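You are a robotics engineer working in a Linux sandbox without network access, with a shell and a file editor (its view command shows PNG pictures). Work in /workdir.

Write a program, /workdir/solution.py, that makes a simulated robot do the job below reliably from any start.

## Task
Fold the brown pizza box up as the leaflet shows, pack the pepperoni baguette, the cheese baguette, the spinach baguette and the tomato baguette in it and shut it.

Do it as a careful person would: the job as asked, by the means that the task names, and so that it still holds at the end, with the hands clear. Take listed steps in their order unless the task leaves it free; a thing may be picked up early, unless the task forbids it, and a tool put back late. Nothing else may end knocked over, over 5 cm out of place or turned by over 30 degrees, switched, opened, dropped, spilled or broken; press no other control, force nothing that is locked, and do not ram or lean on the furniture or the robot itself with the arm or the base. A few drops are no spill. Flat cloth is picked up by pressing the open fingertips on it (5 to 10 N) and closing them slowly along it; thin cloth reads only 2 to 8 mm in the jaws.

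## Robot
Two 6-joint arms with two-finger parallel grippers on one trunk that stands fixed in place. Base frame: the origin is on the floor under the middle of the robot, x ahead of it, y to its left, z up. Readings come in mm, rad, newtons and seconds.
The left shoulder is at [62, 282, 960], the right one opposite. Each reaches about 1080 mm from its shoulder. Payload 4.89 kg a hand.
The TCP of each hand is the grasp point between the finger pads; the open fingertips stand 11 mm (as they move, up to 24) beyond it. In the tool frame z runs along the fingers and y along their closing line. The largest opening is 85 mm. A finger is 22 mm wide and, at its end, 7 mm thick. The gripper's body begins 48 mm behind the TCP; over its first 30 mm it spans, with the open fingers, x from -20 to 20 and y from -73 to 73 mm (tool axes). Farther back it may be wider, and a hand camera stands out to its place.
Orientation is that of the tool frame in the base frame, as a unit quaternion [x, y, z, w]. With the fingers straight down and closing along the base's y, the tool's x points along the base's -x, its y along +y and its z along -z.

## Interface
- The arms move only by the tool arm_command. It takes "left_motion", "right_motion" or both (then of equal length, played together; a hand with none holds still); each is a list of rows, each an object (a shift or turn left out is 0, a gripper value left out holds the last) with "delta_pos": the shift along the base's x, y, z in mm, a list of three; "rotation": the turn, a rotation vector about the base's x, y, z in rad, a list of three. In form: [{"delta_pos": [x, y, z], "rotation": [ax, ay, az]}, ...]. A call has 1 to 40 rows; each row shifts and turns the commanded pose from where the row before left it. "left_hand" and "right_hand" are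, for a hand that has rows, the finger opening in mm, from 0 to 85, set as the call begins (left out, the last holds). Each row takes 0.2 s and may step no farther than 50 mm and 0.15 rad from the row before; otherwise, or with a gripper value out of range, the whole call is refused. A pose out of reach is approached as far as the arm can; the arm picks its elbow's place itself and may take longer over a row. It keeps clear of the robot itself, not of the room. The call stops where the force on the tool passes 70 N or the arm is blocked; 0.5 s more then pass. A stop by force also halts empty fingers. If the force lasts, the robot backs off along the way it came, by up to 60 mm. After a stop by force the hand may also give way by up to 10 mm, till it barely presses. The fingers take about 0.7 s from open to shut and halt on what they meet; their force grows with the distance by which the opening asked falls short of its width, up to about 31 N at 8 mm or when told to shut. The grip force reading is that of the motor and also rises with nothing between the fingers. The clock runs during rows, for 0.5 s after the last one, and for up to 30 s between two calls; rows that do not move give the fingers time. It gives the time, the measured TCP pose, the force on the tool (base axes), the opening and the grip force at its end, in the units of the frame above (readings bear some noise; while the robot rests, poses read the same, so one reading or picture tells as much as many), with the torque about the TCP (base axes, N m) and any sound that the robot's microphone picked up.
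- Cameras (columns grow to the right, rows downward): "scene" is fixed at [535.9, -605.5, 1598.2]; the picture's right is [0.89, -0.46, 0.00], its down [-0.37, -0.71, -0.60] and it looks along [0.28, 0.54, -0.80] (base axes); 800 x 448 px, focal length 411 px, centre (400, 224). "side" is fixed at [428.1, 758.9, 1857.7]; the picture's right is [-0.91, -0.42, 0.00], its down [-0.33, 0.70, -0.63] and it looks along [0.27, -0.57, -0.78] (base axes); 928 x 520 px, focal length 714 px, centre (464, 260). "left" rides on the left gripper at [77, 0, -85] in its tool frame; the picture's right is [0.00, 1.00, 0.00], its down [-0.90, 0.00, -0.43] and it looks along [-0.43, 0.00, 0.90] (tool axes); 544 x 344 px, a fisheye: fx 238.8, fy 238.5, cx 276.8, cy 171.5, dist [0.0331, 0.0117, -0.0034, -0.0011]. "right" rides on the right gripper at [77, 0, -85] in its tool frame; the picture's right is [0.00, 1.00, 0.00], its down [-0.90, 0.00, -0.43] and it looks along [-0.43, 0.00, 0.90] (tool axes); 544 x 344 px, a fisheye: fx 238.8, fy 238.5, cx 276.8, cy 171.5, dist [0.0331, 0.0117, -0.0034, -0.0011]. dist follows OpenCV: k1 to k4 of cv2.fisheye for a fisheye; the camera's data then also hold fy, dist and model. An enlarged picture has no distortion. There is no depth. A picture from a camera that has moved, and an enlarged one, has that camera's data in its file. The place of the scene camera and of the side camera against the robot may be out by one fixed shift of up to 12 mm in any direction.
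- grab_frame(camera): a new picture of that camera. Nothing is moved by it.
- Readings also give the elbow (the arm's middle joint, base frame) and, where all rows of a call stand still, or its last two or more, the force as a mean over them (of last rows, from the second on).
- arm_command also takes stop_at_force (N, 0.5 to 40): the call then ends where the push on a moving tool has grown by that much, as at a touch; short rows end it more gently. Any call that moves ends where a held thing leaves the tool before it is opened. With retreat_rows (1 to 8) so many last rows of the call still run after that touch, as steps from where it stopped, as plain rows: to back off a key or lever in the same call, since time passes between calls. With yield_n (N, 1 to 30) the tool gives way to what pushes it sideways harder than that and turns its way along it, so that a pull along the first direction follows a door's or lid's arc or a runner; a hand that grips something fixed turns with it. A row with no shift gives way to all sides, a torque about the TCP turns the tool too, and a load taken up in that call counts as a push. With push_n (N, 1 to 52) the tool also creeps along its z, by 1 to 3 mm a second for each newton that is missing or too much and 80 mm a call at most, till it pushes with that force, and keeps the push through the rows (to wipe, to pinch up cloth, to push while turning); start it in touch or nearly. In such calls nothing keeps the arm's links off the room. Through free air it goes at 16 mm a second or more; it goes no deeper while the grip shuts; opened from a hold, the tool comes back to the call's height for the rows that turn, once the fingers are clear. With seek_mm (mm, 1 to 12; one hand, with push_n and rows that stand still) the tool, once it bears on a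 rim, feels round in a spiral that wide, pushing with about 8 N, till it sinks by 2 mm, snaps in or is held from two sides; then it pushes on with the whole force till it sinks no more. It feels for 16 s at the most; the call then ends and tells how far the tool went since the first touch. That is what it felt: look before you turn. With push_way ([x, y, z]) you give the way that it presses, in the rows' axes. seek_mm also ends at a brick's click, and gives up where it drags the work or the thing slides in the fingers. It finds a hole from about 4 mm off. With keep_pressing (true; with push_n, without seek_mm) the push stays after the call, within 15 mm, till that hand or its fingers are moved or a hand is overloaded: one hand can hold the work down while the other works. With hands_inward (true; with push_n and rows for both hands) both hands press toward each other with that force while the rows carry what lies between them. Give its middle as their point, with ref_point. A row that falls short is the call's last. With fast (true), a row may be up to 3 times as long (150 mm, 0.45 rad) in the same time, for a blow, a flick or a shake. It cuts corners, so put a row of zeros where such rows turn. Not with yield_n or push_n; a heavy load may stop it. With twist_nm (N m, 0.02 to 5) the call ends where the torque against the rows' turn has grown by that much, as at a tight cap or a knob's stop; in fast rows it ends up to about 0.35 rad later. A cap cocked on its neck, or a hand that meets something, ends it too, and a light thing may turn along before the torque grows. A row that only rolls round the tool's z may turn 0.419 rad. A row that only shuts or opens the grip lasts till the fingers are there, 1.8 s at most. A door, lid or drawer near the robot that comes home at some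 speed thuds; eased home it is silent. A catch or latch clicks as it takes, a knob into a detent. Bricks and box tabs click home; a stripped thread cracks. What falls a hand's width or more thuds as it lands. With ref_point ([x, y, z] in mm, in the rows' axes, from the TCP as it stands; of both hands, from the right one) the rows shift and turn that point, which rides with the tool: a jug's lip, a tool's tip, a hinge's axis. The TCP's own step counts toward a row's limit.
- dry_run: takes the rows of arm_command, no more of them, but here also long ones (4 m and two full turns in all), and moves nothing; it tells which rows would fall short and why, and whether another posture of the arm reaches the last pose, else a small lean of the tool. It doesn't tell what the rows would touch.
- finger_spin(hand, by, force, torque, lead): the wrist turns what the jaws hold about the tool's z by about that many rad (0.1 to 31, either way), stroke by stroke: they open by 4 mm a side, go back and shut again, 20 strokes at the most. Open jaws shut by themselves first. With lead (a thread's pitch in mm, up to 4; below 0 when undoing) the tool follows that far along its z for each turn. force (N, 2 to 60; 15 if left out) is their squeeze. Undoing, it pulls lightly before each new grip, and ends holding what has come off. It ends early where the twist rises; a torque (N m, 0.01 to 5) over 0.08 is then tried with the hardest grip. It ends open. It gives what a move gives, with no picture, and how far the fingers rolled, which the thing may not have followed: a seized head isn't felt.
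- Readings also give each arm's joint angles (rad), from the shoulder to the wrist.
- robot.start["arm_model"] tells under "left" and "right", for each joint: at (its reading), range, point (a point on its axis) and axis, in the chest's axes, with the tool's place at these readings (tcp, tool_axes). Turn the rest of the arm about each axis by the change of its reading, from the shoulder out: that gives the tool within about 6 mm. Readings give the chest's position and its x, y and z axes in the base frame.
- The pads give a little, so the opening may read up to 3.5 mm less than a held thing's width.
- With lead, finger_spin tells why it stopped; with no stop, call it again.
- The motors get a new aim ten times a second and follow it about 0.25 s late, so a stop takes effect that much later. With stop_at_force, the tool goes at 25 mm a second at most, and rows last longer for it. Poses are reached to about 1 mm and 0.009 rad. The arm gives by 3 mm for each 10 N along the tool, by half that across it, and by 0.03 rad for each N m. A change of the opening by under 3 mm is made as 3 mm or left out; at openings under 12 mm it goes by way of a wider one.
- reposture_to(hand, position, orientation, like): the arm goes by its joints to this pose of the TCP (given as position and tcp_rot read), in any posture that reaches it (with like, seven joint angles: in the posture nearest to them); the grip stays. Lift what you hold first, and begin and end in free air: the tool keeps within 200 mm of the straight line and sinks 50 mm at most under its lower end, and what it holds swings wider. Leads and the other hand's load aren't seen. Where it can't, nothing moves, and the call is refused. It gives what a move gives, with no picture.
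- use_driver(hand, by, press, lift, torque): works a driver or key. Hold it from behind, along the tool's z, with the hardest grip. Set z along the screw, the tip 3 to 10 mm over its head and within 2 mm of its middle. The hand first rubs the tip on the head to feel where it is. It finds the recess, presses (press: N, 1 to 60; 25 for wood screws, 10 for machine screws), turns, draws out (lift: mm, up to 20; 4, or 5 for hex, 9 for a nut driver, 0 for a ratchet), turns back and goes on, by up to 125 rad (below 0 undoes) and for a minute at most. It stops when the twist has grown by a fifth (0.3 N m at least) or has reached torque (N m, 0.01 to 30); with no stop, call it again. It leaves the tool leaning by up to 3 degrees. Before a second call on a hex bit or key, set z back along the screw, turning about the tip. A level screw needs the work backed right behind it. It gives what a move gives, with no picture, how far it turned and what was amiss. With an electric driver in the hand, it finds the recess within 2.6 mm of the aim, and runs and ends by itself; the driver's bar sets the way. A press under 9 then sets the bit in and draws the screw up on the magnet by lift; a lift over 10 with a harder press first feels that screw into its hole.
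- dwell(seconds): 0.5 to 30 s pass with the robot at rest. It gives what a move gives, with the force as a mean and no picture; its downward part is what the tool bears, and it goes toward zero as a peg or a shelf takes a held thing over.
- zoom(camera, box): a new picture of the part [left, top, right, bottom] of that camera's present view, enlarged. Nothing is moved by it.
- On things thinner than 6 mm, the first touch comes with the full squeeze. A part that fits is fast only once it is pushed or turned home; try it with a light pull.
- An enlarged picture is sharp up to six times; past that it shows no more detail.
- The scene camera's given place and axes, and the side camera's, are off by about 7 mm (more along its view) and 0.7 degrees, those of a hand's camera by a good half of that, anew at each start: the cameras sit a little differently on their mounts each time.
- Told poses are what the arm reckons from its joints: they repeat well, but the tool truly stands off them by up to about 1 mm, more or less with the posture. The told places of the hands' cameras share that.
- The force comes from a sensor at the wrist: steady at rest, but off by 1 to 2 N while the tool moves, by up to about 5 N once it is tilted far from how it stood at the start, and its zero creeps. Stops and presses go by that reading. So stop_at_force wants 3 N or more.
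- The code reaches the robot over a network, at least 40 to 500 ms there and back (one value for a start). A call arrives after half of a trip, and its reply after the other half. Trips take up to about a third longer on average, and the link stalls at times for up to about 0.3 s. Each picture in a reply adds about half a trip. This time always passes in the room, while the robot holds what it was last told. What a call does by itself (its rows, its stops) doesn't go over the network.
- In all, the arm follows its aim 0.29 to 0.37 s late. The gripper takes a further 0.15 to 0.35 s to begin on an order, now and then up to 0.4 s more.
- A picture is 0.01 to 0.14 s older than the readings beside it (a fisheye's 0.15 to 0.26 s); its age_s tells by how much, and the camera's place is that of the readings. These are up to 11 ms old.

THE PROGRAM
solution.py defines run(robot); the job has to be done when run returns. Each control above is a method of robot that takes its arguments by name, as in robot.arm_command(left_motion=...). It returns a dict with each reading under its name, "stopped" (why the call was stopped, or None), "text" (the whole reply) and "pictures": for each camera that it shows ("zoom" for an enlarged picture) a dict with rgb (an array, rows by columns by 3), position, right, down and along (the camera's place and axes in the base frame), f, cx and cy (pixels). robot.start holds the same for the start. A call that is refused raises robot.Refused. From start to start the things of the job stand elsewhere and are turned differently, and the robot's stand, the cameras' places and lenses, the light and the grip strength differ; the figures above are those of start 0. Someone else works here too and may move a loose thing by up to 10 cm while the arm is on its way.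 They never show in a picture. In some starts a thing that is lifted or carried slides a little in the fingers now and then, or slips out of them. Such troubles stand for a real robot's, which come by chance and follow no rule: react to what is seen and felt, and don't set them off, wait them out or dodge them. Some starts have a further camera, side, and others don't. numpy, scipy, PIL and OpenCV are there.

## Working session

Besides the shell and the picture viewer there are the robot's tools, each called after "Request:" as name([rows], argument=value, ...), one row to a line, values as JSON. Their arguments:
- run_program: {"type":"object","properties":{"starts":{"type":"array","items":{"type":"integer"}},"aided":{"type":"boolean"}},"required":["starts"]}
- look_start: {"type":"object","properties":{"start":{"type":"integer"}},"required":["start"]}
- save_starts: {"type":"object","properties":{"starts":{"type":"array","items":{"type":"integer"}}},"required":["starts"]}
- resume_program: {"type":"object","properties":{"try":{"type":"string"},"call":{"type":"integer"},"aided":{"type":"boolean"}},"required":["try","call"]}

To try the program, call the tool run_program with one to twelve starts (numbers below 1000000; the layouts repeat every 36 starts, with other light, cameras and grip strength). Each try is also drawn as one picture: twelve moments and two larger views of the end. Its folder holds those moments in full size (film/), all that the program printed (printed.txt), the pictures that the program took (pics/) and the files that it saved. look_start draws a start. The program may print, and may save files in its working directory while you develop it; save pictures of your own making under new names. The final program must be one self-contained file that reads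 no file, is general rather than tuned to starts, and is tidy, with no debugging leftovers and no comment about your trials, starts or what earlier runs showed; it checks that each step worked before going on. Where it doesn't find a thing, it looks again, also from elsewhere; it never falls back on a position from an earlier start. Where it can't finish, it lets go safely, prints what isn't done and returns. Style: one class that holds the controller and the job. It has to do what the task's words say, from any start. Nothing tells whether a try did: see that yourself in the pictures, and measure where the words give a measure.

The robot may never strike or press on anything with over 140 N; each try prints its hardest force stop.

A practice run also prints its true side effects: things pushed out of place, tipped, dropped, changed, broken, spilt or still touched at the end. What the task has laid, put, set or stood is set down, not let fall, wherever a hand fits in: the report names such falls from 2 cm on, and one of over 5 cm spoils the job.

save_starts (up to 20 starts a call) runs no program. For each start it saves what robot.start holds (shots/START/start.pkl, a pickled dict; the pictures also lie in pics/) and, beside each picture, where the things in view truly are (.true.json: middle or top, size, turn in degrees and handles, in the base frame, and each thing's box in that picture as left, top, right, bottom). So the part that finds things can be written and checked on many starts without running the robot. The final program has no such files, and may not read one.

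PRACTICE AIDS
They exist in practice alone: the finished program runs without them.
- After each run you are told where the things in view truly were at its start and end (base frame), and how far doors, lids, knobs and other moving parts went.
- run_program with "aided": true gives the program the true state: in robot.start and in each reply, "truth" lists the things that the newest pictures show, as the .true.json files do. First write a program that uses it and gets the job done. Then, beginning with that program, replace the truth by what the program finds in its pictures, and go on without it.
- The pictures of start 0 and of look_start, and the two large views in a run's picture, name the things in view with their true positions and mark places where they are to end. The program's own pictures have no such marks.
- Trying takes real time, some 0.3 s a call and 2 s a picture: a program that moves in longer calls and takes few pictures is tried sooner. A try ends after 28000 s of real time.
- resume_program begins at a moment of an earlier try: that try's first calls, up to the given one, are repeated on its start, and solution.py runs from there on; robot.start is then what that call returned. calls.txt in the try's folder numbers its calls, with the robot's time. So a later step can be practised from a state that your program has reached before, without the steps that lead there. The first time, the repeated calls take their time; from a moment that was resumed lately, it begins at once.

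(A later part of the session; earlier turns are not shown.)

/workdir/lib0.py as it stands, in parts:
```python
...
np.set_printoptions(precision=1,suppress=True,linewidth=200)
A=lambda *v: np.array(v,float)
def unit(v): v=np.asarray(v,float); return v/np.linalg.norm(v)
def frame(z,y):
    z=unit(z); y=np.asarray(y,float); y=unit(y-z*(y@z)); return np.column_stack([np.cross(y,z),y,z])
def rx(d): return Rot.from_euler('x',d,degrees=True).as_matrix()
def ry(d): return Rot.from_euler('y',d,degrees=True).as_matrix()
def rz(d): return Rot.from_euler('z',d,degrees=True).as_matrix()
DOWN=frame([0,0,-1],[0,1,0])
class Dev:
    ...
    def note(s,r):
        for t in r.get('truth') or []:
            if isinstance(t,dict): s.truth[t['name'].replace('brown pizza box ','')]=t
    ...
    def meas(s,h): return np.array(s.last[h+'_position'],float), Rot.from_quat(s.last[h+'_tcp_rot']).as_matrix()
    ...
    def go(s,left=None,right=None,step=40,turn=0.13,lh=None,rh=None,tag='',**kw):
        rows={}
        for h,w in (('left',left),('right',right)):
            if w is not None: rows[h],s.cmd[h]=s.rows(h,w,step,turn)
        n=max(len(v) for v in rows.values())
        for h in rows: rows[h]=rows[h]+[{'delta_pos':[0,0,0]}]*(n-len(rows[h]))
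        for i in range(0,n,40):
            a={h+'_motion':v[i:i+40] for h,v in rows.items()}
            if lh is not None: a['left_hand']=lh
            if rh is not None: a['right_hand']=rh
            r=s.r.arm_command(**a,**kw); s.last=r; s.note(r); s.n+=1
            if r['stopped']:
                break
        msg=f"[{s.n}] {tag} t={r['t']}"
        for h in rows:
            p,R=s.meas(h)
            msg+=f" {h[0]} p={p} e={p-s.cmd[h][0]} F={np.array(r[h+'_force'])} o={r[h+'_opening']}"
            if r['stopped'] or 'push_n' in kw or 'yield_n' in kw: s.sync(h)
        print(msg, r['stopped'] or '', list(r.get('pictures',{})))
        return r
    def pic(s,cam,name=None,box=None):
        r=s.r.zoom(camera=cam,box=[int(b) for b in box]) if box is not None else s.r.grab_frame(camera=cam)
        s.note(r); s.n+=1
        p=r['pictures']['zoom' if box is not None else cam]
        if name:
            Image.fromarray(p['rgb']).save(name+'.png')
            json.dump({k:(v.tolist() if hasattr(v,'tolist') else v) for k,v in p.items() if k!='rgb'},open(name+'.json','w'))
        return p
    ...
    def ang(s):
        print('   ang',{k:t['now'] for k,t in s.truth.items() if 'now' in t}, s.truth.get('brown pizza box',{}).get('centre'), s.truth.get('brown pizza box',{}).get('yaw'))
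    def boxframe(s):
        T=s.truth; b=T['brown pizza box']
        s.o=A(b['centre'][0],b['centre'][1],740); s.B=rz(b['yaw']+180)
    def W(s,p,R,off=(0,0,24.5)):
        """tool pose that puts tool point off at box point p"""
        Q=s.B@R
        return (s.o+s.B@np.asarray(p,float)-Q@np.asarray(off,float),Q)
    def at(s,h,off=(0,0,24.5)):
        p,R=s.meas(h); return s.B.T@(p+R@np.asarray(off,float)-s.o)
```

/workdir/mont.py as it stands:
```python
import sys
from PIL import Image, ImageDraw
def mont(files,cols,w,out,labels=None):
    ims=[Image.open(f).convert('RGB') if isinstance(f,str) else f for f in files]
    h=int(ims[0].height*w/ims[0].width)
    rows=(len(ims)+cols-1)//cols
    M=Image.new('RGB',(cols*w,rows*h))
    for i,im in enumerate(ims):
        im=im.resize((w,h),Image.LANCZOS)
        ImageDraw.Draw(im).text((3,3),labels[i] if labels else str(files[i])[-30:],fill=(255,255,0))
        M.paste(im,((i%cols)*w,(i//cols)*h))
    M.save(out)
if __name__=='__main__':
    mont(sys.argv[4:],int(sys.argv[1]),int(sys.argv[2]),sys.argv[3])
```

```bash
cd /workdir; R=runs/005_start5; cut -c1-170 $R/printed.txt | sed 's/, .right back.*//' | head -28; python3 mont.py 3 600 v/a.png $R/a0.png $R/r0.png $R/film/04*
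```

```text
[1]  t=4.0 l p=[798.4 -24.4 781.1] e=[-0.1 -0.6 -0.1] F=[-1.4 -1.1 -1. ] o=0.0 r p=[ 626.2 -148.1  774.8] e=[-0.2 -0.2  0.3] F=[-0.4 -0.9  0. ] o=0.0  []
[2]  t=5.6 l p=[798.4 -24.5 769.7] e=[-0.1 -0.7 13.5] F=[-0.9 -1.3 -0.5] o=0.0 stopped in row 5 (left hand): the force on the tool changed by as much as was asked; the co
[-0.1 59.3  8.5]
[3]  t=7.3 l p=[798.3 -24.4 769.2] e=[-0.1  0.1 -0.5] F=[-7.   0.3 19.3] o=0.0  []
[-0.1 59.3  8.1]
[4]  t=9.7 r p=[ 625.2 -148.1  763.1] e=[-1.2 -0.2  3.6] F=[ 0.3 -0.6  0.4] o=0.0 stopped in row 8 (right hand): the force on the tool changed by as much as was asked; th
[-181.1  -20.1   -1.4]
[5]  t=10.7 r p=[ 627.1 -147.9  763.6] e=[ 0.7 -0.  -0.1] F=[-0.3 -0.2  0. ] o=0.0  []
[6]  t=13.5 r p=[ 634.2 -146.2  763.8] e=[-6.9 -0.9  0.1] F=[-0.6 -0.9  0. ] o=0.0 stopped in row 11 (right hand): the force on the tool changed by as much as was asked; 
[-171.9  -19.8   -0.7]
   ang {'right side': 0.0
[9] arc10 t=16.6 r p=[ 635.5 -146.3  772.4] e=[-0.3 -0.1 -0.6] F=[-0.2 -0.2 -0.7] o=0.0  []
   ang {'right side': 0.9
[10] arc20 t=18.9 r p=[ 638.1 -145.8  781.2] e=[-0.1 -0.  -0.8] F=[ 0.4 -0.6 -0.2] o=0.0  []
   ang {'right side': 0.9
[11] arc40 t=21.3 r p=[ 647.4 -144.4  789.2] e=[ 0.2 -0.2 -0.7] F=[-0.6 -0.3 -0.1] o=0.0  []
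   ang {'right side': 0.9
[12] arc60 t=23.7 r p=[ 661.  -141.8  792.9] e=[-0.1 -0.1 -0.8] F=[-0.2 -0.3  0.3] o=0.0  []
   ang {'right side': 0.9
[13] arc90 t=26.0 r p=[ 687.1 -137.7  796.1] e=[-0.1 -0.6 -0.7] F=[-0.9 -0.1  0.2] o=0.0  []
   ang {'right side': 0.9
   ang {'right side': 0.9
[15]  t=28.4 r p=[ 621.3 -149.6  799. ] e=[-0.2 -0.9 -0.5] F=[ 0.1  0.  -0.1] o=0.0  []
   ang {'right side': 0.9
   ang {'right side': 0.9
[18] over110 t=37.6 r p=[ 698.6 -135.5  799.9] e=[ 0.4 -0.3 -0.5] F=[-0.6 -0.2  0.5] o=0.0  []
   ang {'right side': 0.9
[19]  t=38.9 r p=[ 686.8 -137.9  802.2] e=[ 0.4 -0.6 -0.3] F=[0. 0. 0.] o=0.0  []
```

View /workdir/v/a.png

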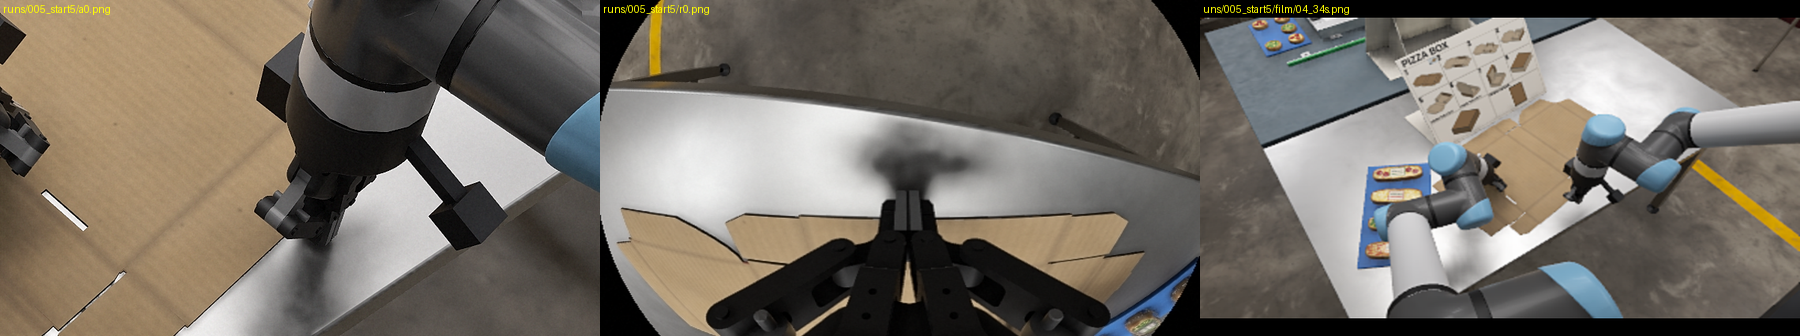

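```bash
cd /workdir; python3 - <<'E'
s=open('lib0.py').read()
s=s.replace("print(msg, r['stopped'] or '', list(r.get('pictures',{})))","print(msg, (r['stopped'] or '')[:60])")
s=s.replace('''msg+=f" {h[0]} p={p} e=''','''msg+=f" {h[0]} tip={s.at(h) if hasattr(s,'B') else p} e=''')
s=s.replace("print('   ang',{k:t['now'] for k,t in s.truth.items() if 'now' in t},","print('   ang',' '.join(f\"{''.join(w[0] for w in k.split())}={t['now']:.0f}\" for k,t in s.truth.items() if 'now' in t and abs(t['now'])>0.4),")
open('lib0.py','w').write(s)
E
cat > e2.py <<'E'
def run(robot):
    d=Dev(robot); d.cams=robot.start['pictures']; d.boxframe(); W=d.W
    RL=rx(-30)@rz(-90)@DOWN
    F=(-11,0,24.5)
    d.go(left=[W((0,60,150),RL),W((0,60,20),RL)],right=[W((-180,-20,150),DOWN,F),W((-180,-20,10),DOWN,F)],lh=0,rh=0)
    d.go(left=[W((0,60,-5),RL)],stop_at_force=5,step=5)
    d.go(left=[(None,None)]*5,push_n=20,push_way=[0,0,-1],keep_pressing=True)
    d.go(right=[W((-180,-20,-5),DOWN,F)],stop_at_force=3,step=2)
    z0=d.at('right',F)[2]
    d.go(right=[W((-180,-20,z0+0.6),DOWN,F)])
    d.go(right=[W((-165,-20,z0+0.6),DOWN,F)],stop_at_force=4,step=1)
    c=d.at('right',F)
    d.pic('right','r0'); d.ang()
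    way=d.B[:,0].tolist()
    for k in range(5):
        p=d.cmd['right'][0]
        d.go(right=[(None,None)]*(3 if k==0 else 0)+[(p+A(0,0,5),None)],step=1,push_n=8,push_way=way,keep_pressing=False,tag='lift')
        d.ang()
        if d.truth['right side']['now']>50: break
    d.pic('right','r1'); d.ang()
    for a in (90,110,130,150,170):
        d.go(right=[W((-121,-20,30),DOWN,F)]+[W((-119-35*np.cos(np.radians(b)),-20,3+35*np.sin(np.radians(b))),DOWN,F) for b in np.arange(100,a+1,10)]+[(None,None)]*3,step=5,tag=f'over{a}')
        d.ang()
        if a>90: d.go(right=[W((-119-35*np.cos(np.radians(b)),-20,3+35*np.sin(np.radians(b))),DOWN,F) for b in np.arange(a,89,-10)],step=10)
        d.go(right=[W((-175,-20,20),DOWN,F)],step=10)
        d.ang()
        d.note(robot.dwell(seconds=5))
        d.ang()
E
cat lib0.py e2.py > solution.py
```

```text
(no output)
```

Request:
run_program(starts=[5], aided=true)

```text
start 5: the program ran to its end; ended at 96 s after 32 calls; force stops 0; side effects: snack box is still touched; picture: runs/006_start5/film.png
truly, at the start (base frame, mm): brown pizza box middle [811.0, -95.0, 741.0], turned -170.0 degrees; pepperoni baguette middle [969.0, 177.0, 757.0], turned 63.0 degrees; brown pizza box inside top [811.0, -96.0, 743.0], turned -170.0 degrees; cheese baguette middle [898.0, 215.0, 757.0], turned 58.0 degrees; spinach baguette middle [828.0, 253.0, 757.0], turned 62.0 degrees; tomato baguette middle [758.0, 292.0, 757.0], turned 60.0 degrees; brown pizza box right side middle [668.0, -120.0, 741.0], turned to 0.0 degrees (shut 90.0, open 0.0); brown pizza box right back ear middle [687.0, -231.0, 741.0], turned to 0.0 degrees (shut 90.0, open 0.0); brown pizza box right front ear middle [648.0,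 -9.0, 741.0], turned to -0.0 degrees (shut 90.0, open 0.0); baguette board middle [863.0, 234.0, 744.0], turned 61.0 degrees; brown pizza box right lid wing middle [716.0, -339.0, 741.0], turned to 0.0 degrees (shut 90.0, open 0.0); brown pizza box back wall middle [830.0, -206.0, 741.0], turned to -0.0 degrees (shut 90.0, open 0.0); brown pizza box inner wall middle [782.0, 75.0, 741.0], turned to -0.0 degrees (shut 90.0, open 0.0); brown pizza box front wall middle [792.0, 17.0, 741.0], turned to -0.0 degrees (shut 90.0, open 0.0); brown pizza box lid middle [849.0, -313.0, 741.0], turned to 0.0 degrees (shut 90.0, open 0.0); brown pizza box wall top middle [787.0, 46.0, 741.0], turned to -0.0 degrees (shut 90.0, open 0.0)
truly, at the end (base frame, mm): brown pizza box middle [814.0, -95.0, 741.0], turned -170.0 degrees; pepperoni baguette middle [969.0, 177.0, 757.0], turned 63.0 degrees; brown pizza box inside top [814.0, -96.0, 743.0], turned -170.0 degrees; cheese baguette middle [898.0, 215.0, 757.0], turned 58.0 degrees; spinach baguette middle [828.0, 253.0, 757.0], turned 62.0 degrees; tomato baguette middle [758.0, 292.0, 757.0], turned 60.0 degrees; brown pizza box front wall middle [793.0, 17.0, 742.0], turned to 0.0 degrees (shut 90.0, open 0.0); brown pizza box right side middle [670.0, -121.0, 742.0], turned to 0.8 degrees (shut 90.0, open 0.0); brown pizza box wall top middle [788.0, 46.0, 742.0], turned to -0.0 degrees (shut 90.0, open 0.0); brown pizza box inner wall middle [783.0, 75.0, 742.0], turned to -0.0 degrees (shut 90.0, open 0.0); brown pizza box right back ear middle [691.0, -231.0, 742.0], turned to 0.0 degrees (shut 90.0, open 0.0); brown pizza box right front ear middle [650.0, -10.0, 742.0], turned to 0.0 degrees (shut 90.0, open 0.0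); brown pizza box left front ear middle [937.0, 42.0, 742.0], turned to 0.0 degrees (shut 90.0, open 0.0); brown pizza box left side middle [957.0, -69.0, 742.0], turned to 0.0 degrees (shut 90.0, open 0.0); brown pizza box back wall middle [834.0, -206.0, 741.0], turned to -0.0 degrees (shut 90.0, open 0.0); brown pizza box right lid wing middle [721.0, -340.0, 742.0], turned to 0.0 degrees (shut 90.0, open 0.0)
truly, parts that move: brown pizza box right side turns from 90 (shut) to 0 (open) degrees: 0 at the start, 0 to 3.7 on the way, 0.8 at the end; brown pizza box right back ear turns from 90 (shut) to 0 (open) degrees: 0 at the start, 0 to 0 on the way, 0 at the end; brown pizza box right front ear turns from 90 (shut) to 0 (open) degrees: -0 at the start, -0 to -0 on the way, 0 at the end; brown pizza box right lid wing turns from 90 (shut) to 0 (open) degrees: 0 at the start, 0 to 0 on the way, 0 at the end; brown pizza box back wall turns from 90 (shut) to 0 (open) degrees: -0 at the start, -0 to -0 on the way, -0 at the end; brown pizza box inner wall turns from 90 (shut) to 0 (open) degrees: -0 at the start, -0 to -0 on the way, -0 at the end; brown pizza box front wall turns from 90 (shut) to 0 (open) degrees: -0 at the start, -0 to -0 on the way, 0 at the end; brown pizza box lid turns from 90 (shut) to 0 (open) degrees: 0 at the start, 0 to 0 on the way, 0 at the end
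2 -0.3 -1.1] F=[-6.4 -1.8 -1.2] o=0.0 
   ang rs=4 [813.0, -95.0, 741.0] -170.0
[9] lift t=18.0 r tip=[-176.5  -20.3    9. ] e=[4.1 0.7 1.1] F=[-0.5  0.   0.5] o=0.0 
   ang rs=1 [814.0, -94.0, 741.0] -170.0
[10] lift t=19.7 r tip=[-166.2  -19.9   13.9] e=[10.1  2.2 -0.1] F=[-0.9 -0.5  0.3] o=0.0 
   ang rs=1 [814.0, -94.0, 741.0] -170.0
[11] lift t=21.5 r tip=[-157.5  -20.2   19.1] e=[8.6 1.2 0.2] F=[-1.  -0.2 -0.1] o=0.0 
   ang rs=1 [814.0, -94.0, 741.0] -170.0
[12] lift t=23.3 r tip=[-151.   -19.9   24.5] e=[6.3 1.4 0.4] F=[-0.2 -0.8 -0.1] o=0.0 
   ang rs=1 [814.0, -94.0, 741.0] -170.0
   ang rs=1 [814.0, -94.0, 741.0] -170.0
[14] over90 t=25.7 r tip=[-132.2  -19.8   29.6] e=[-0.3  0.2 -0.4] F=[-1.3 -0.7 -0.6] o=0.0 
   ang rs=1 [814.0, -94.0, 741.0] -170.0
[15]  t=27.6 r tip=[-186.2  -20.3   19.4] e=[-0.2 -0.3 -0.6] F=[ 0.1 -0.7 -0.4] o=0.0 
   ang rs=1 [814.0, -94.0, 741.0] -170.0
   ang rs=1 [814.0, -94.0, 741.0] -170.0
[16] over110 t=37.8 r tip=[-118.2  -20.    35. ] e=[-0.2 -0.  -0.9] F=[-0.9 -0.7  0.3] o=0.0 
   ang rs=1 [814.0, -94.0, 741.0] -170.0
[17]  t=40.1 r tip=[-130.1  -20.5   36.6] e=[-0.  -0.4 -1.4] F=[-0.3 -0.2  0.1] o=0.0 
[18]  t=43.0 r tip=[-186.5  -19.6   19.1] e=[-0.6  0.4 -0.9] F=[0.1 0.2 0.2] o=0.0 
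   ang rs=1 [814.0, -94.0, 741.0] -170.0
   ang rs=1 [814.0, -95.0, 741.0] -170.0
[19] over130 t=53.9 r tip=[-107.7  -19.    29. ] e=[-0.4  1.  -0.8] F=[-0.5 -0.6  0.4] o=0.0 
   ang rs=1 [814.0, -95.0, 741.0] -170.0
[20]  t=55.7 r tip=[-130.3  -19.    37.2] e=[-0.5  1.  -0.8] F=[-0.5 -0.6  0.1] o=0.0 
[21]  t=57.7 r tip=[-186.2  -19.3   19.6] e=[-0.4  0.7 -0.4] F=[ 0.4 -0.5 -0.3] o=0.0 
   ang rs=1 [814.0, -95.0, 741.0] -170.0
   ang rs=1 [814.0, -95.0, 741.0] -170.0
[22] over150 t=69.4 r tip=[-100.6  -18.1   19.3] e=[-1.3  1.7 -1.2] F=[-0.6 -1.3  1.2] o=0.0 
   ang rs=1 [814.0, -95.0, 741.0] -170.0
[23]  t=71.6 r tip=[-129.6  -18.3   37.2] e=[ 0.1  1.8 -0.8] F=[ 0.5 -0.5  0.4] o=0.0 
[24]  t=73.5 r tip=[-186.2  -18.4   19.1] e=[-0.5  1.6 -0.9] F=[ 0.4 -0.4  0. ] o=0.0 
   ang rs=1 [814.0, -95.0, 741.0] -170.0
   ang rs=1 [814.0, -95.0, 741.0] -170.0
[25] over170 t=86.1 r tip=[-95.8 -17.7   8. ] e=[-0.7  2.3 -1.1] F=[-0.3 -0.6  0.7] o=0.0 
   ang rs=1 [814.0, -95.0, 741.0] -170.0
[26]  t=88.7 r tip=[-130.1  -17.5   36.5] e=[-0.5  2.5 -1.5] F=[ 0.6 -1.  -0.1] o=0.0 
[27]  t=90.6 r tip=[-186.6  -17.9   19.4] e=[-1.   2.  -0.6] F=[ 0.  -0.1  0.8] o=0.0 
   ang rs=1 [814.0, -95.0, 741.0] -170.0
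   ang rs=1 [814.0, -95.0, 741.0] -170.0
```

```bash
cd /workdir; R=runs/006_start5; cut -c1-170 $R/printed.txt | head -11
```

```text
[1]  t=4.0 l tip=[-0.5 59.7 20.1] e=[-0.5 -0.4  0.1] F=[-1.6 -1.2 -1.4] o=0.0 r tip=[-191.2  -19.6   10.3] e=[-0.3  0.4  0.3] F=[-0.1 -0.5 -0.6] o=0.0 
[2]  t=5.6 l tip=[-0.5 59.6  8.5] e=[-0.5 -0.5 13.5] F=[-1.5 -1.  -0.2] o=0.0 stopped in row 5 (left hand): the force on the tool changed 
[3]  t=7.3 l tip=[-0.4 59.6  8.1] e=[ 0.   0.1 -0.5] F=[-7.   0.1 19.2] o=0.0 
[4]  t=9.7 r tip=[-192.3  -19.4   -1.5] e=[-1.4  0.5  3.5] F=[ 0.1 -0.4  0.8] o=0.0 stopped in row 8 (right hand): the force on the tool changed
[5]  t=10.7 r tip=[-190.2  -20.2   -0.7] e=[ 0.7 -0.   0.2] F=[-0.4 -0.2  0.6] o=0.0 
[6]  t=13.6 r tip=[-182.7  -19.6   -1. ] e=[-6.7 -0.7 -0.1] F=[-0.8 -1.2 -0.1] o=0.0 stopped in row 12 (right hand): the force on the tool change
   ang  [812.0, -95.0, 741.0] -170.0
[8] lift t=16.2 r tip=[-180.8  -20.3    2.9] e=[ 2.2 -0.3 -1.1] F=[-6.4 -1.8 -1.2] o=0.0 
   ang rs=4 [813.0, -95.0, 741.0] -170.0
[9] lift t=18.0 r tip=[-176.5  -20.3    9. ] e=[4.1 0.7 1.1] F=[-0.5  0.   0.5] o=0.0 
   ang rs=1 [814.0, -94.0, 741.0] -170.0
```

```bash
cd /workdir; python3 - <<'E'
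s=open('lib0.py').read()
s=s.replace("A=lambda","import builtins\nLOG=open('log.txt','w')\ndef print(*a): builtins.print(*a,file=LOG,flush=True)\nA=lambda")
open('lib0.py','w').write(s)
E
cat > e2.py <<'E'
def run(robot):
    d=Dev(robot); d.cams=robot.start['pictures']; d.boxframe(); W=d.W
    RL=rx(-30)@rz(-90)@DOWN
    F=(-11,0,24.5)
    d.go(left=[W((-20,30,150),RL),W((-20,30,20),RL)],right=[W((-180,20,150),DOWN,F),W((-180,20,10),DOWN,F)],lh=0,rh=0)
    d.go(left=[W((-20,30,-5),RL)],stop_at_force=5,step=5)
    d.go(left=[(None,None)]*5,push_n=35,push_way=[0,0,-1],keep_pressing=True)
    d.go(right=[W((-180,20,-5),DOWN,F)],stop_at_force=3,step=2)
    z0=d.at('right',F)[2]
    d.go(right=[W((-180,20,z0+0.6),DOWN,F)])
    d.go(right=[W((-165,20,z0+0.6),DOWN,F)],stop_at_force=4,step=1)
    c=d.at('right',F)
    d.pic('right','r0'); d.ang()
    for pre in (1,2,3):
        d.go(right=[W(c+A(pre,0,0),DOWN,F)]+[(None,None)]*3,tag=f'pre{pre}')
    for dz in (1,2,3,4,6,8,10,13,16,20,25,30):
        r=d.go(right=[W(c+A(3+53-np.sqrt(53**2-dz**2),0,dz),DOWN,F)]+[(None,None)]*3,tag=f'dz{dz}')
        print('    ',d.truth['right side']['now'],d.truth['right side']['pivot'],r['left_force'],r['right_ft_torque'])
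    d.pic('right','r1'); d.ang()
E
cat lib0.py e2.py > solution.py
```

```text
(no output)
```

Request:
run_program(starts=[5], aided=true)

```text
start 5: the program ran to its end; ended at 38 s after 23 calls; force stops 0; side effects: snack box is still touched; picture: runs/007_start5/film.png
truly, at the start (base frame, mm): brown pizza box middle [811.0, -95.0, 741.0], turned -170.0 degrees; pepperoni baguette middle [969.0, 177.0, 757.0], turned 63.0 degrees; brown pizza box inside top [811.0, -96.0, 743.0], turned -170.0 degrees; cheese baguette middle [898.0, 215.0, 757.0], turned 58.0 degrees; spinach baguette middle [828.0, 253.0, 757.0], turned 62.0 degrees; tomato baguette middle [758.0, 292.0, 757.0], turned 60.0 degrees; brown pizza box right side middle [668.0, -120.0, 741.0], turned to 0.0 degrees (shut 90.0, open 0.0); brown pizza box right back ear middle [687.0, -231.0, 741.0], turned to 0.0 degrees (shut 90.0, open 0.0); brown pizza box right front ear middle [648.0, -9.0, 741.0], turned to -0.0 degrees (shut 90.0, open 0.0); baguette board middle [863.0, 234.0, 744.0], turned 61.0 degrees; brown pizza box right lid wing middle [716.0, -339.0, 741.0], turned to 0.0 degrees (shut 90.0, open 0.0); brown pizza box back wall middle [830.0, -206.0, 741.0], turned to -0.0 degrees (shut 90.0, open 0.0); brown pizza box inner wall middle [782.0, 75.0, 741.0], turned to -0.0 degrees (shut 90.0, open 0.0); brown pizza box front wall middle [792.0, 17.0, 741.0], turned to -0.0 degrees (shut 90.0, open 0.0); brown pizza box lid middle [849.0, -313.0, 741.0], turned to 0.0 degrees (shut 90.0, open 0.0); brown pizza box wall top middle [787.0, 46.0, 741.0], turned to -0.0 degrees (shut 90.0, open 0.0)
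truly, at the end (base frame, mm): brown pizza box middle [813.0, -95.0, 741.0], turned -170.0 degrees; pepperoni baguette middle [969.0, 177.0, 757.0], turned 63.0 degrees; brown pizza box inside top [813.0, -97.0, 743.0], turned -170.0 degrees; cheese baguette middle [898.0, 215.0, 757.0], turned 58.0 degrees; spinach baguette middle [828.0, 253.0, 757.0], turned 62.0 degrees; tomato baguette middle [758.0, 292.0, 757.0], turned 60.0 degrees; brown pizza box right side middle [669.0, -120.0, 742.0], turned to 0.7 degrees (shut 90.0, open 0.0); brown pizza box front wall middle [793.0, 17.0, 742.0], turned to 0.0 degrees (shut 90.0, open 0.0); brown pizza box wall top middle [788.0, 46.0, 742.0], turned to -0.0 degrees (shut 90.0, open 0.0); brown pizza box right front ear middle [650.0, -9.0, 742.0], turned to 0.0 degrees (shut 90.0, open 0.0); brown pizza box inner wall middle [783.0, 75.0, 742.0], turned to -0.0 degrees (shut 90.0, open 0.0); brown pizza box right back ear middle [689.0, -231.0, 742.0], turned to 0.0 degrees (shut 90.0, open 0.0); brown pizza box back wall middle [832.0, -207.0, 741.0], turned to 0.0 degrees (shut 90.0, open 0.0); brown pizza box left side middle [956.0, -70.0, 742.0], turned to 0.0 degrees (shut 90.0, open 0.0); brown pizza box left front ear middle [937.0, 41.0, 742.0], turned to 0.0 degrees (shut 90.0, open 0.0); brown pizza box left back ear middle [975.0, -181.0, 742.0], turned to 0.0 degrees (shut 90.0, open 0.0)
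truly, parts that move: brown pizza box right side turns from 90 (shut) to 0 (open) degrees: 0 at the start, 0 to 5 on the way, 0.7 at the end; brown pizza box right back ear turns from 90 (shut) to 0 (open) degrees: 0 at the start, 0 to 0 on the way, 0 at the end; brown pizza box right front ear turns from 90 (shut) to 0 (open) degrees: -0 at the start, -0 to -0 on the way, 0 at the end; brown pizza box right lid wing turns from 90 (shut) to 0 (open) degrees: 0 at the start, 0 to 0 on the way, 0 at the end; brown pizza box back wall turns from 90 (shut) to 0 (open) degrees: -0 at the start, -0 to -0 on the way, 0 at the end; brown pizza box inner wall turns from 90 (shut) to 0 (open) degrees: -0 at the start, -0 to -0 on the way, -0 at the end; brown pizza box front wall turns from 90 (shut) to 0 (open) degrees: -0 at the start, -0 to -0 on the way, 0 at the end; brown pizza box lid turns from 90 (shut) to 0 (open) degrees: 0 at the start, 0 to 0 on the way, 0 at the end
```

```bash
cd /workdir; R=$(ls -d runs/* | tail -1); cut -c1-150 $R/log.txt
```

```text
[1]  t=4.0 l tip=[-20.4  30.2  19.8] e=[-0.5  0.2 -0.2] F=[-1.5 -1.2 -1.4] o=0.0 r tip=[-190.9   20.1    9.8] e=[ 0.1  0.2 -0.2] F=[-0.5 -0.7 -0.4] o=
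[2]  t=5.5 l tip=[-20.4  30.2   8.5] e=[-0.5  0.2 13.5] F=[-1.2 -1.2 -0.5] o=0.0 stopped in row 5 (left hand): the force on the tool changed 
[3]  t=7.3 l tip=[-20.3  30.3   8.1] e=[-0.1  0.3 -0.5] F=[-11.2   2.6  34.9] o=0.0 
[4]  t=9.7 r tip=[-191.1   19.9   -1.4] e=[-0.1 -0.   3.6] F=[0.2 0.4 1.4] o=0.0 stopped in row 8 (right hand): the force on the tool changed
[5]  t=11.6 r tip=[-191.2   20.2   -0.9] e=[-0.2  0.2 -0.1] F=[ 0.5 -0.1 -0.1] o=0.0 
[6]  t=14.5 r tip=[-182.5   20.1   -1.6] e=[-6.4 -0.9 -0.8] F=[-1.   0.1  0.5] o=0.0 stopped in row 12 (right hand): the force on the tool change
   ang  [811.0, -95.0, 741.0] -170.0
[8] pre1 t=16.3 r tip=[-182.5   19.9   -1.6] e=[-0.9 -0.3  0. ] F=[-2.6 -2.   1.1] o=0.0 
[9] pre2 t=17.9 r tip=[-182.3   19.9   -1.6] e=[-1.7 -0.5  0. ] F=[-6.8 -3.   2.2] o=0.0 
[10] pre3 t=19.5 r tip=[-181.8   20.    -1.4] e=[-2.2 -0.6  0.2] F=[-6.6 -3.5  2.4] o=0.0 
[11] dz1 t=21.0 r tip=[-181.7   19.9   -1.4] e=[-2.1 -0.6 -0.8] F=[-6.6 -3.6  0.4] o=0.0 
     0.0 [695.0, -115.0, 741.0] [-7.9, 2.0, 34.2] [0.09, 0.14, -0.02]
[12] dz2 t=22.6 r tip=[-181.7   20.    -0.8] e=[-2.1 -0.5 -1.2] F=[-6.4 -3.2 -0.6] o=0.0 
     0.8 [695.0, -115.0, 741.0] [-7.8, 2.0, 34.5] [0.05, 0.15, -0.02]
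[13] dz3 t=24.2 r tip=[-181.6   19.8    0.2] e=[-1.9 -0.7 -1.2] F=[-6.1 -3.2 -0.7] o=0.0 
     1.9 [695.0, -115.0, 741.0] [-7.6, 2.0, 34.4] [0.07, 0.18, 0.0]
[14] dz4 t=25.7 r tip=[-181.4   19.9    1.3] e=[-1.9 -0.6 -1.1] F=[-5.8 -2.9 -1.3] o=0.0 
     2.9 [695.0, -115.0, 741.0] [-7.2, 1.8, 34.2] [0.01, 0.22, -0.01]
[15] dz6 t=27.3 r tip=[-181.4   19.8    3.2] e=[-2.  -0.7 -1.2] F=[-5.7 -2.7 -1.9] o=0.0 
     5.0 [695.0, -115.0, 741.0] [-7.3, 1.6, 34.2] [0.0, 0.15, -0.01]
[16] dz8 t=28.9 r tip=[-179.    20.1    6.3] e=[-0.2 -0.1 -0.1] F=[-0.4 -0.6  0.1] o=0.0 
     0.7 [695.0, -115.0, 741.0] [-7.4, 1.3, 34.6] [0.09, -0.05, -0.02]
[17] dz10 t=30.4 r tip=[-178.1   20.6    7.7] e=[ 0.3  0.4 -0.7] F=[-0.3 -0.8  0.3] o=0.0 
     0.7 [695.0, -115.0, 741.0] [-7.4, 1.7, 34.9] [0.09, -0.04, -0.01]
[18] dz13 t=32.0 r tip=[-177.4   20.5   11.5] e=[0.4 0.3 0.1] F=[-0.7  0.2 -0.3] o=0.0 
     0.7 [695.0, -115.0, 741.0] [-7.8, 1.5, 34.3] [-0.03, -0.11, -0.02]
[19] dz16 t=33.5 r tip=[-176.7   20.3   14.4] e=[0.2 0.2 0. ] F=[ 0.   0.2 -0.4] o=0.0 
     0.7 [695.0, -115.0, 741.0] [-7.1, 1.5, 34.4] [-0.05, 0.0, -0.03]
[20] dz20 t=35.1 r tip=[-175.4   20.5   17.8] e=[ 0.1  0.3 -0.6] F=[-1.  -0.3 -0.3] o=0.0 
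     0.7 [695.0, -115.0, 741.0] [-7.1, 1.2, 34.5] [0.05, -0.14, -0.02]
[21] dz25 t=36.7 r tip=[-173.6   20.3   23.3] e=[-0.4  0.  -0.1] F=[-0.8 -0.5 -0.3] o=0.0 
     0.7 [695.0, -115.0, 741.0] [-7.2, 1.4, 34.3] [0.07, -0.12, 0.0]
[22] dz30 t=38.2 r tip=[-170.4   20.6   28.7] e=[-0.3  0.3  0.3] F=[ 0.4  0.2 -0.6] o=0.0 
     0.7 [695.0, -115.0, 741.0] [-7.1, 1.3, 34.5] [-0.06, 0.05, -0.02]
   ang rs=1 [813.0, -95.0, 741.0] -170.0
```

```bash
cd /workdir; cat > e2.py <<'E'
def run(robot):
    d=Dev(robot); d.cams=robot.start['pictures']; d.boxframe(); W=d.W
    RL=rx(-40)@rz(-90)@DOWN
    d.go(left=[W((20,0,150),RL),W((20,0,20),RL)],right=[W((-180,0,150),DOWN)],lh=0,rh=0)
    d.go(left=[W((20,0,-5),RL)],stop_at_force=5,step=5)
    d.go(left=[(None,None)]*5,push_n=40,push_way=[0,0,-1],keep_pressing=True)
    RB=rz(90)@DOWN
    print(RB)
    for name,R,F,o,pre in (('outer',RB,(0,-7,24.5),0,3),('outer',RB,(0,-7,24.5),0,6),('side',DOWN,(-11,0,24.5),0,6),('inner',ry(-4)@RB,(0,42.5,11),85,4)):
        print('=====',name,pre)
        d.go(right=[W((-180,0,60),R,F),W((-180,0,6),R,F)],rh=o)
        d.go(right=[W((-180,0,-5),R,F)],stop_at_force=3,step=2)
        z0=d.at('right',F)[2]
        d.go(right=[W((-180,0,z0+0.3),R,F),W((-160,0,z0+0.3),R,F)],stop_at_force=4,step=1)
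        c=d.at('right',F); print(c)
        d.pic('right'); 
        d.go(right=[W(c+A(pre,0,0),R,F)]+[(None,None)]*3,tag=f'pre{pre}')
        for dz in (3,5,7,9,12,16,20,25):
            r=d.go(right=[W(c+A(pre+53-np.sqrt(53**2-dz**2),0,dz),R,F)]+[(None,None)]*3,step=1,tag=f'dz{dz}')
            a=d.truth['right side']['now']
            print('    ',a,r['left_force'],d.B.T@r['right_force'])
            if dz>5 and a<3: break
        d.go(right=[W(c+A(-10,0,dz),R,F),W(c+A(-10,0,60),R,F)]); d.ang()
        if d.truth['right side']['now']>8: break
E
cat lib0.py e2.py > solution.py
```

```text
(no output)
```

Request:
run_program(starts=[5], aided=true)

```text
start 5: the program ran to its end; ended at 58 s after 28 calls; force stops 0; side effects: snack box is still touched; picture: runs/008_start5/film.png
truly, at the start (base frame, mm): brown pizza box middle [811.0, -95.0, 741.0], turned -170.0 degrees; pepperoni baguette middle [969.0, 177.0, 757.0], turned 63.0 degrees; brown pizza box inside top [811.0, -96.0, 743.0], turned -170.0 degrees; cheese baguette middle [898.0, 215.0, 757.0], turned 58.0 degrees; spinach baguette middle [828.0, 253.0, 757.0], turned 62.0 degrees; tomato baguette middle [758.0, 292.0, 757.0], turned 60.0 degrees; brown pizza box right side middle [668.0, -120.0, 741.0], turned to 0.0 degrees (shut 90.0, open 0.0); brown pizza box right back ear middle [687.0, -231.0, 741.0], turned to 0.0 degrees (shut 90.0, open 0.0); brown pizza box right front ear middle [648.0, -9.0, 741.0], turned to -0.0 degrees (shut 90.0, open 0.0); baguette board middle [863.0, 234.0, 744.0], turned 61.0 degrees; brown pizza box right lid wing middle [716.0, -339.0, 741.0], turned to 0.0 degrees (shut 90.0, open 0.0); brown pizza box back wall middle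 [830.0, -206.0, 741.0], turned to -0.0 degrees (shut 90.0, open 0.0); brown pizza box inner wall middle [782.0, 75.0, 741.0], turned to -0.0 degrees (shut 90.0, open 0.0); brown pizza box front wall middle [792.0, 17.0, 741.0], turned to -0.0 degrees (shut 90.0, open 0.0); brown pizza box lid middle [849.0, -313.0, 741.0], turned to 0.0 degrees (shut 90.0, open 0.0); brown pizza box wall top middle [787.0, 46.0, 741.0], turned to -0.0 degrees (shut 90.0, open 0.0)
truly, at the end (base frame, mm): brown pizza box middle [814.0, -95.0, 741.0], turned -170.0 degrees; pepperoni baguette middle [969.0, 177.0, 757.0], turned 63.0 degrees; brown pizza box inside top [814.0, -97.0, 743.0], turned -170.0 degrees; cheese baguette middle [898.0, 215.0, 757.0], turned 58.0 degrees; spinach baguette middle [828.0, 253.0, 757.0], turned 62.0 degrees; tomato baguette middle [758.0, 292.0, 757.0], turned 60.0 degrees; brown pizza box right side middle [671.0, -121.0, 745.0], turned to 8.5 degrees (shut 90.0, open 0.0); brown pizza box front wall middle [794.0, 16.0, 741.0], turned to -0.0 degrees (shut 90.0, open 0.0); brown pizza box left side middle [957.0, -70.0, 741.0], turned to 0.0 degrees (shut 90.0, open 0.0); brown pizza box wall top middle [789.0, 46.0, 742.0], turned to -0.0 degrees (shut 90.0, open 0.0); brown pizza box back wall middle [834.0, -207.0, 741.0], turned to 0.0 degrees (shut 90.0, open 0.0); brown pizza box right front ear middle [651.0, -10.0, 745.0], turned to -0.0 degrees (shut 90.0, open 0.0); brown pizza box right back ear middle [691.0, -231.0, 745.0], turned to 0.0 degrees (shut 90.0, open 0.0); brown pizza box inner wall middle [784.0, 75.0, 742.0], turned to -0.0 degrees (shut 90.0, open 0.0); brown pizza box left front ear middle [937.0, 41.0, 742.0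], turned to -0.0 degrees (shut 90.0, open 0.0); brown pizza box left back ear middle [977.0, -180.0, 741.0], turned to 0.0 degrees (shut 90.0, open 0.0)
truly, parts that move: brown pizza box right side turns from 90 (shut) to 0 (open) degrees: 0 at the start, 0 to 27.6 on the way, 8.5 at the end; brown pizza box right back ear turns from 90 (shut) to 0 (open) degrees: 0 at the start, 0 to 0 on the way, 0 at the end; brown pizza box right front ear turns from 90 (shut) to 0 (open) degrees: -0 at the start, -0 to -0 on the way, -0 at the end; brown pizza box right lid wing turns from 90 (shut) to 0 (open) degrees: 0 at the start, 0 to 0 on the way, 0 at the end; brown pizza box back wall turns from 90 (shut) to 0 (open) degrees: -0 at the start, -0 to -0 on the way, 0 at the end; brown pizza box inner wall turns from 90 (shut) to 0 (open) degrees: -0 at the start, -0 to -0 on the way, -0 at the end; brown pizza box front wall turns from 90 (shut) to 0 (open) degrees: -0 at the start, -0 to -0 on the way, -0 at the end; brown pizza box lid turns from 90 (shut) to 0 (open) degrees: 0 at the start, 0 to 0 on the way, 0 at the end
```

```bash
cd /workdir; R=$(ls -d runs/* | tail -1); cut -c1-110 $R/log.txt | grep -v ' dz'
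```

```text
[1]  t=4.2 l tip=[19.9 -0.1 20.9] e=[-0.2 -0.1  0.9] F=[-1.5 -0.9 -1.7] o=0.0 r tip=[-179.7    0.2  150. ] e=[
[2]  t=5.7 l tip=[19.8 -0.  10.1] e=[-0.3 -0.1 15.1] F=[-1.6 -1.6 -0.3] o=0.0 stopped in row 4 (left hand): th
[3]  t=7.4 l tip=[19.8  0.1  9.8] e=[-0.2  0.5 -0.6] F=[-12.7   2.   38. ] o=0.0 
[[-0. -1.  0.]
 [-1.  0.  0.]
 [ 0.  0. -1.]]
===== outer 3
[4]  t=12.1 r tip=[-185.5    0.1    6.8] e=[1.4 0.3 0.8] F=[ 0.1 -0.5  0.8] o=0.0 
[5]  t=14.0 r tip=[-185.8    0.3   -1.6] e=[1.1 0.5 3.4] F=[-0.8 -0.4  1.4] o=0.0 stopped in row 6 (right hand
[6]  t=17.6 r tip=[-177.4    0.1   -1.6] e=[-10.2  -1.8  -0.3] F=[-1.6  0.2  0.6] o=0.0 stopped in row 15 (rig
[-170.4    0.1   -1.6]
[8] pre3 t=19.3 r tip=[-176.5   -0.    -1.6] e=[-2.  -0.4 -0. ] F=[-7.2 -2.2  2.1] o=0.0 
     2.9 [-10.7, 1.3, 39.4] [-6.7 -0.7 -1.5]
     4.8 [-10.1, 1.2, 39.0] [-7.1 -1.2 -2.1]
     7.2 [-9.9, 1.1, 39.2] [-6.1 -0.6 -2. ]
     8.8 [-9.3, 0.7, 39.3] [-5.5 -0.2 -2.6]
     0.0 [-9.2, 0.8, 39.5] [-0.2  0.   0. ]
[14]  t=30.9 r tip=[-188.1    0.1   59.1] e=[-0.7 -0.   0.7] F=[-0.3 -0.2 -0.8] o=0.0 
   ang  [812.0, -95.0, 741.0] -170.0
===== outer 6
[15]  t=32.3 r tip=[-187.2   -0.3    7.5] e=[-0.2 -0.2  1.5] F=[ 0.1 -0.4  0. ] o=0.0 
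[16]  t=34.3 r tip=[-186.9   -0.4   -1.4] e=[ 0.1 -0.3  3.6] F=[0.4 0.2 1.6] o=0.0 stopped in row 6 (right han
[17]  t=37.8 r tip=[-176.8    0.5   -1.4] e=[-9.6 -1.3 -0.3] F=[-1.3  0.1  0.7] o=0.0 stopped in row 15 (right
[-169.8    0.5   -1.4]
[19] pre6 t=39.5 r tip=[-175.2    0.3   -1.5] e=[-4.  -0.8 -0.1] F=[-12.9  -1.7   1.3] o=0.0 
     1.9 [-6.1, -0.1, 38.6] [-11.9   0.8   0.1]
     4.1 [-5.7, 0.0, 38.7] [-9.6 -0.3 -0.7]
     6.5 [-5.5, -0.1, 38.4] [-9.7 -0.6 -0.6]
     8.6 [-5.5, -0.2, 38.7] [-10.    0.1  -1.2]
     12.3 [-5.0, -0.4, 38.7] [-9.2 -0.7 -0.4]
     16.2 [-4.9, -0.2, 38.5] [-8.6 -0.8 -1.7]
     20.5 [-4.6, -0.3, 38.4] [-9.7 -0.5 -1.4]
     27.6 [-4.1, -0.2, 38.1] [-9.7 -2.5 -0.5]
[28]  t=58.2 r tip=[-187.     0.2   59.1] e=[-0.3 -0.2  0.5] F=[-0.4 -0.3 -0.4] o=0.0 
   ang rs=8 [814.0, -95.0, 741.0] -170.0
```

```bash
cd /workdir; cat > e2.py <<'E'
def run(robot):
    d=Dev(robot); d.cams=robot.start['pictures']; d.boxframe(); W=d.W
    # gripper portraits by the other hand's camera
    RLc=frame([0,-1,0],[-1,0,0]); 
    RLc=rx(-25.6)@RLc if (RLc@A(-0.43,0,0.9))[2]>0 else rx(25.6)@RLc
    print(RLc, RLc@A(-0.43,0,0.9))
    pl=A(600,200,1090)-RLc@A(77,0,-85)
    d.go(left=[(pl,RLc)],right=[(A(600,-120,1050),rz(90)@DOWN)])
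    for o in (85,48,0):
        d.go(right=[(None,None)]*5,rh=o)
        d.pic('left',f'g{o}',[195,115,360,225])
        print(d.meas('right'))
    d.go(right=[(None,DOWN)])
    d.pic('left','gs',[165,85,390,235])
    RL=rx(-40)@rz(-90)@DOWN
    d.go(left=[W((20,0,150),RL),W((20,0,20),RL)],right=[W((-180,0,150),DOWN)],lh=0,rh=0)
    d.go(left=[W((20,0,-5),RL)],stop_at_force=5,step=5)
    d.go(left=[(None,None)]*5,push_n=40,push_way=[0,0,-1],keep_pressing=True)
    R=rz(90)@DOWN; F=(0,-7,24.5)
    d.go(right=[W((-180,0,60),R,F),W((-180,0,6),R,F)])
    d.go(right=[W((-180,0,-5),R,F)],stop_at_force=3,step=2)
    z0=d.at('right',F)[2]
    d.go(right=[W((-180,0,z0+0.3),R,F),W((-160,0,z0+0.3),R,F)],stop_at_force=4,step=1)
    c=d.at('right',F); print(c)
    d.pic('right'); 
    def arc(a):
        pre=np.interp(a,[0,20,50],[6,6,1]); sl=np.interp(a,[55,80],[0,12])
        return W(c+A(pre+53*(1-np.cos(np.radians(a))),0,53*np.sin(np.radians(a))-sl),R,F)
    d.go(right=[arc(0)]*3+[arc(a) for a in np.arange(3,81,4)]+[(None,None)]*3,tag='arc')
    d.ang()
    for a in (90,105,120,135,150,165):
        P=lambda b,r=40: W((-119-r*np.cos(np.radians(b)),0,z0+1.5+r*np.sin(np.radians(b))),R,F)
        d.go(right=[P(b) for b in np.arange(80,a+1,5)]+[(None,None)]*3,step=5,tag=f'over{a}')
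        d.ang()
        d.go(right=[P(b) for b in np.arange(a,40,-10)],step=10)
        d.ang()
        d.note(robot.dwell(seconds=10))
        d.ang()
E
cat lib0.py e2.py > solution.py
```

```text
(no output)
```

Request:
run_program(starts=[5], aided=true)

```text
start 5: the program ran to its end; ended at 145 s after 35 calls; force stops 0; side effects: snack box is still touched; picture: runs/009_start5/film.png
truly, at the start (base frame, mm): brown pizza box middle [811.0, -95.0, 741.0], turned -170.0 degrees; pepperoni baguette middle [969.0, 177.0, 757.0], turned 63.0 degrees; brown pizza box inside top [811.0, -96.0, 743.0], turned -170.0 degrees; cheese baguette middle [898.0, 215.0, 757.0], turned 58.0 degrees; spinach baguette middle [828.0, 253.0, 757.0], turned 62.0 degrees; tomato baguette middle [758.0, 292.0, 757.0], turned 60.0 degrees; brown pizza box right side middle [668.0, -120.0, 741.0], turned to 0.0 degrees (shut 90.0, open 0.0); brown pizza box right back ear middle [687.0, -231.0, 741.0], turned to 0.0 degrees (shut 90.0, open 0.0); brown pizza box right front ear middle [648.0, -9.0, 741.0], turned to -0.0 degrees (shut 90.0, open 0.0); baguette board middle [863.0, 234.0, 744.0], turned 61.0 degrees; brown pizza box right lid wing middle [716.0, -339.0, 741.0], turned to 0.0 degrees (shut 90.0, open 0.0); brown pizza box back wall middle [830.0, -206.0, 741.0], turned to -0.0 degrees (shut 90.0, open 0.0); brown pizza box inner wall middle [782.0, 75.0, 741.0], turned to -0.0 degrees (shut 90.0, open 0.0); brown pizza box front wall middle [792.0, 17.0, 741.0], turned to -0.0 degrees (shut 90.0, open 0.0); brown pizza box lid middle [849.0, -313.0, 741.0], turned to 0.0 degrees (shut 90.0, open 0.0); brown pizza box wall top middle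 [787.0, 46.0, 741.0], turned to -0.0 degrees (shut 90.0, open 0.0)
truly, at the end (base frame, mm): brown pizza box middle [814.0, -95.0, 741.0], turned -170.0 degrees; pepperoni baguette middle [969.0, 177.0, 757.0], turned 63.0 degrees; brown pizza box inside top [815.0, -97.0, 743.0], turned -170.0 degrees; cheese baguette middle [898.0, 215.0, 757.0], turned 58.0 degrees; spinach baguette middle [828.0, 253.0, 757.0], turned 62.0 degrees; tomato baguette middle [758.0, 292.0, 757.0], turned 60.0 degrees; brown pizza box right side middle [671.0, -120.0, 744.0], turned to 4.9 degrees (shut 90.0, open 0.0); brown pizza box front wall middle [794.0, 16.0, 742.0], turned to 0.0 degrees (shut 90.0, open 0.0); brown pizza box right front ear middle [651.0, -10.0, 744.0], turned to 0.0 degrees (shut 90.0, open 0.0); brown pizza box right back ear middle [691.0, -231.0, 744.0], turned to 0.0 degrees (shut 90.0, open 0.0); brown pizza box left side middle [958.0, -70.0, 742.0], turned to 0.0 degrees (shut 90.0, open 0.0); brown pizza box wall top middle [789.0, 46.0, 742.0], turned to -0.0 degrees (shut 90.0, open 0.0); brown pizza box back wall middle [834.0, -207.0, 741.0], turned to 0.0 degrees (shut 90.0, open 0.0); brown pizza box inner wall middle [784.0, 75.0, 742.0], turned to -0.0 degrees (shut 90.0, open 0.0); brown pizza box left front ear middle [938.0, 41.0, 742.0], turned to 0.0 degrees (shut 90.0, open 0.0); brown pizza box left back ear middle [977.0, -181.0, 742.0], turned to 0.0 degrees (shut 90.0, open 0.0)
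truly, parts that move: brown pizza box right side turns from 90 (shut) to 0 (open) degrees: 0 at the start, 0 to 4.9 on the way, 4.9 at the end; brown pizza box right back ear turns from 90 (shut) to 0 (open) degrees: 0 at the start, 0 to 0 on the way, 0 at the end; brown pizza box right front ear turns from 90 (shut) to 0 (open) degrees: -0 at the start, -0 to -0 on the way, 0 at the end; brown pizza box right lid wing turns from 90 (shut) to 0 (open) degrees: 0 at the start, 0 to 0 on the way, 0 at the end; brown pizza box back wall turns from 90 (shut) to 0 (open) degrees: -0 at the start, -0 to -0 on the way, 0 at the end; brown pizza box inner wall turns from 90 (shut) to 0 (open) degrees: -0 at the start, -0 to -0 on the way, -0 at the end; brown pizza box front wall turns from 90 (shut) to 0 (open) degrees: -0 at the start, -0 to -0 on the way, 0 at the end; brown pizza box lid turns from 90 (shut) to 0 (open) degrees: 0 at the start, 0 to 0 on the way, 0 at the end
```

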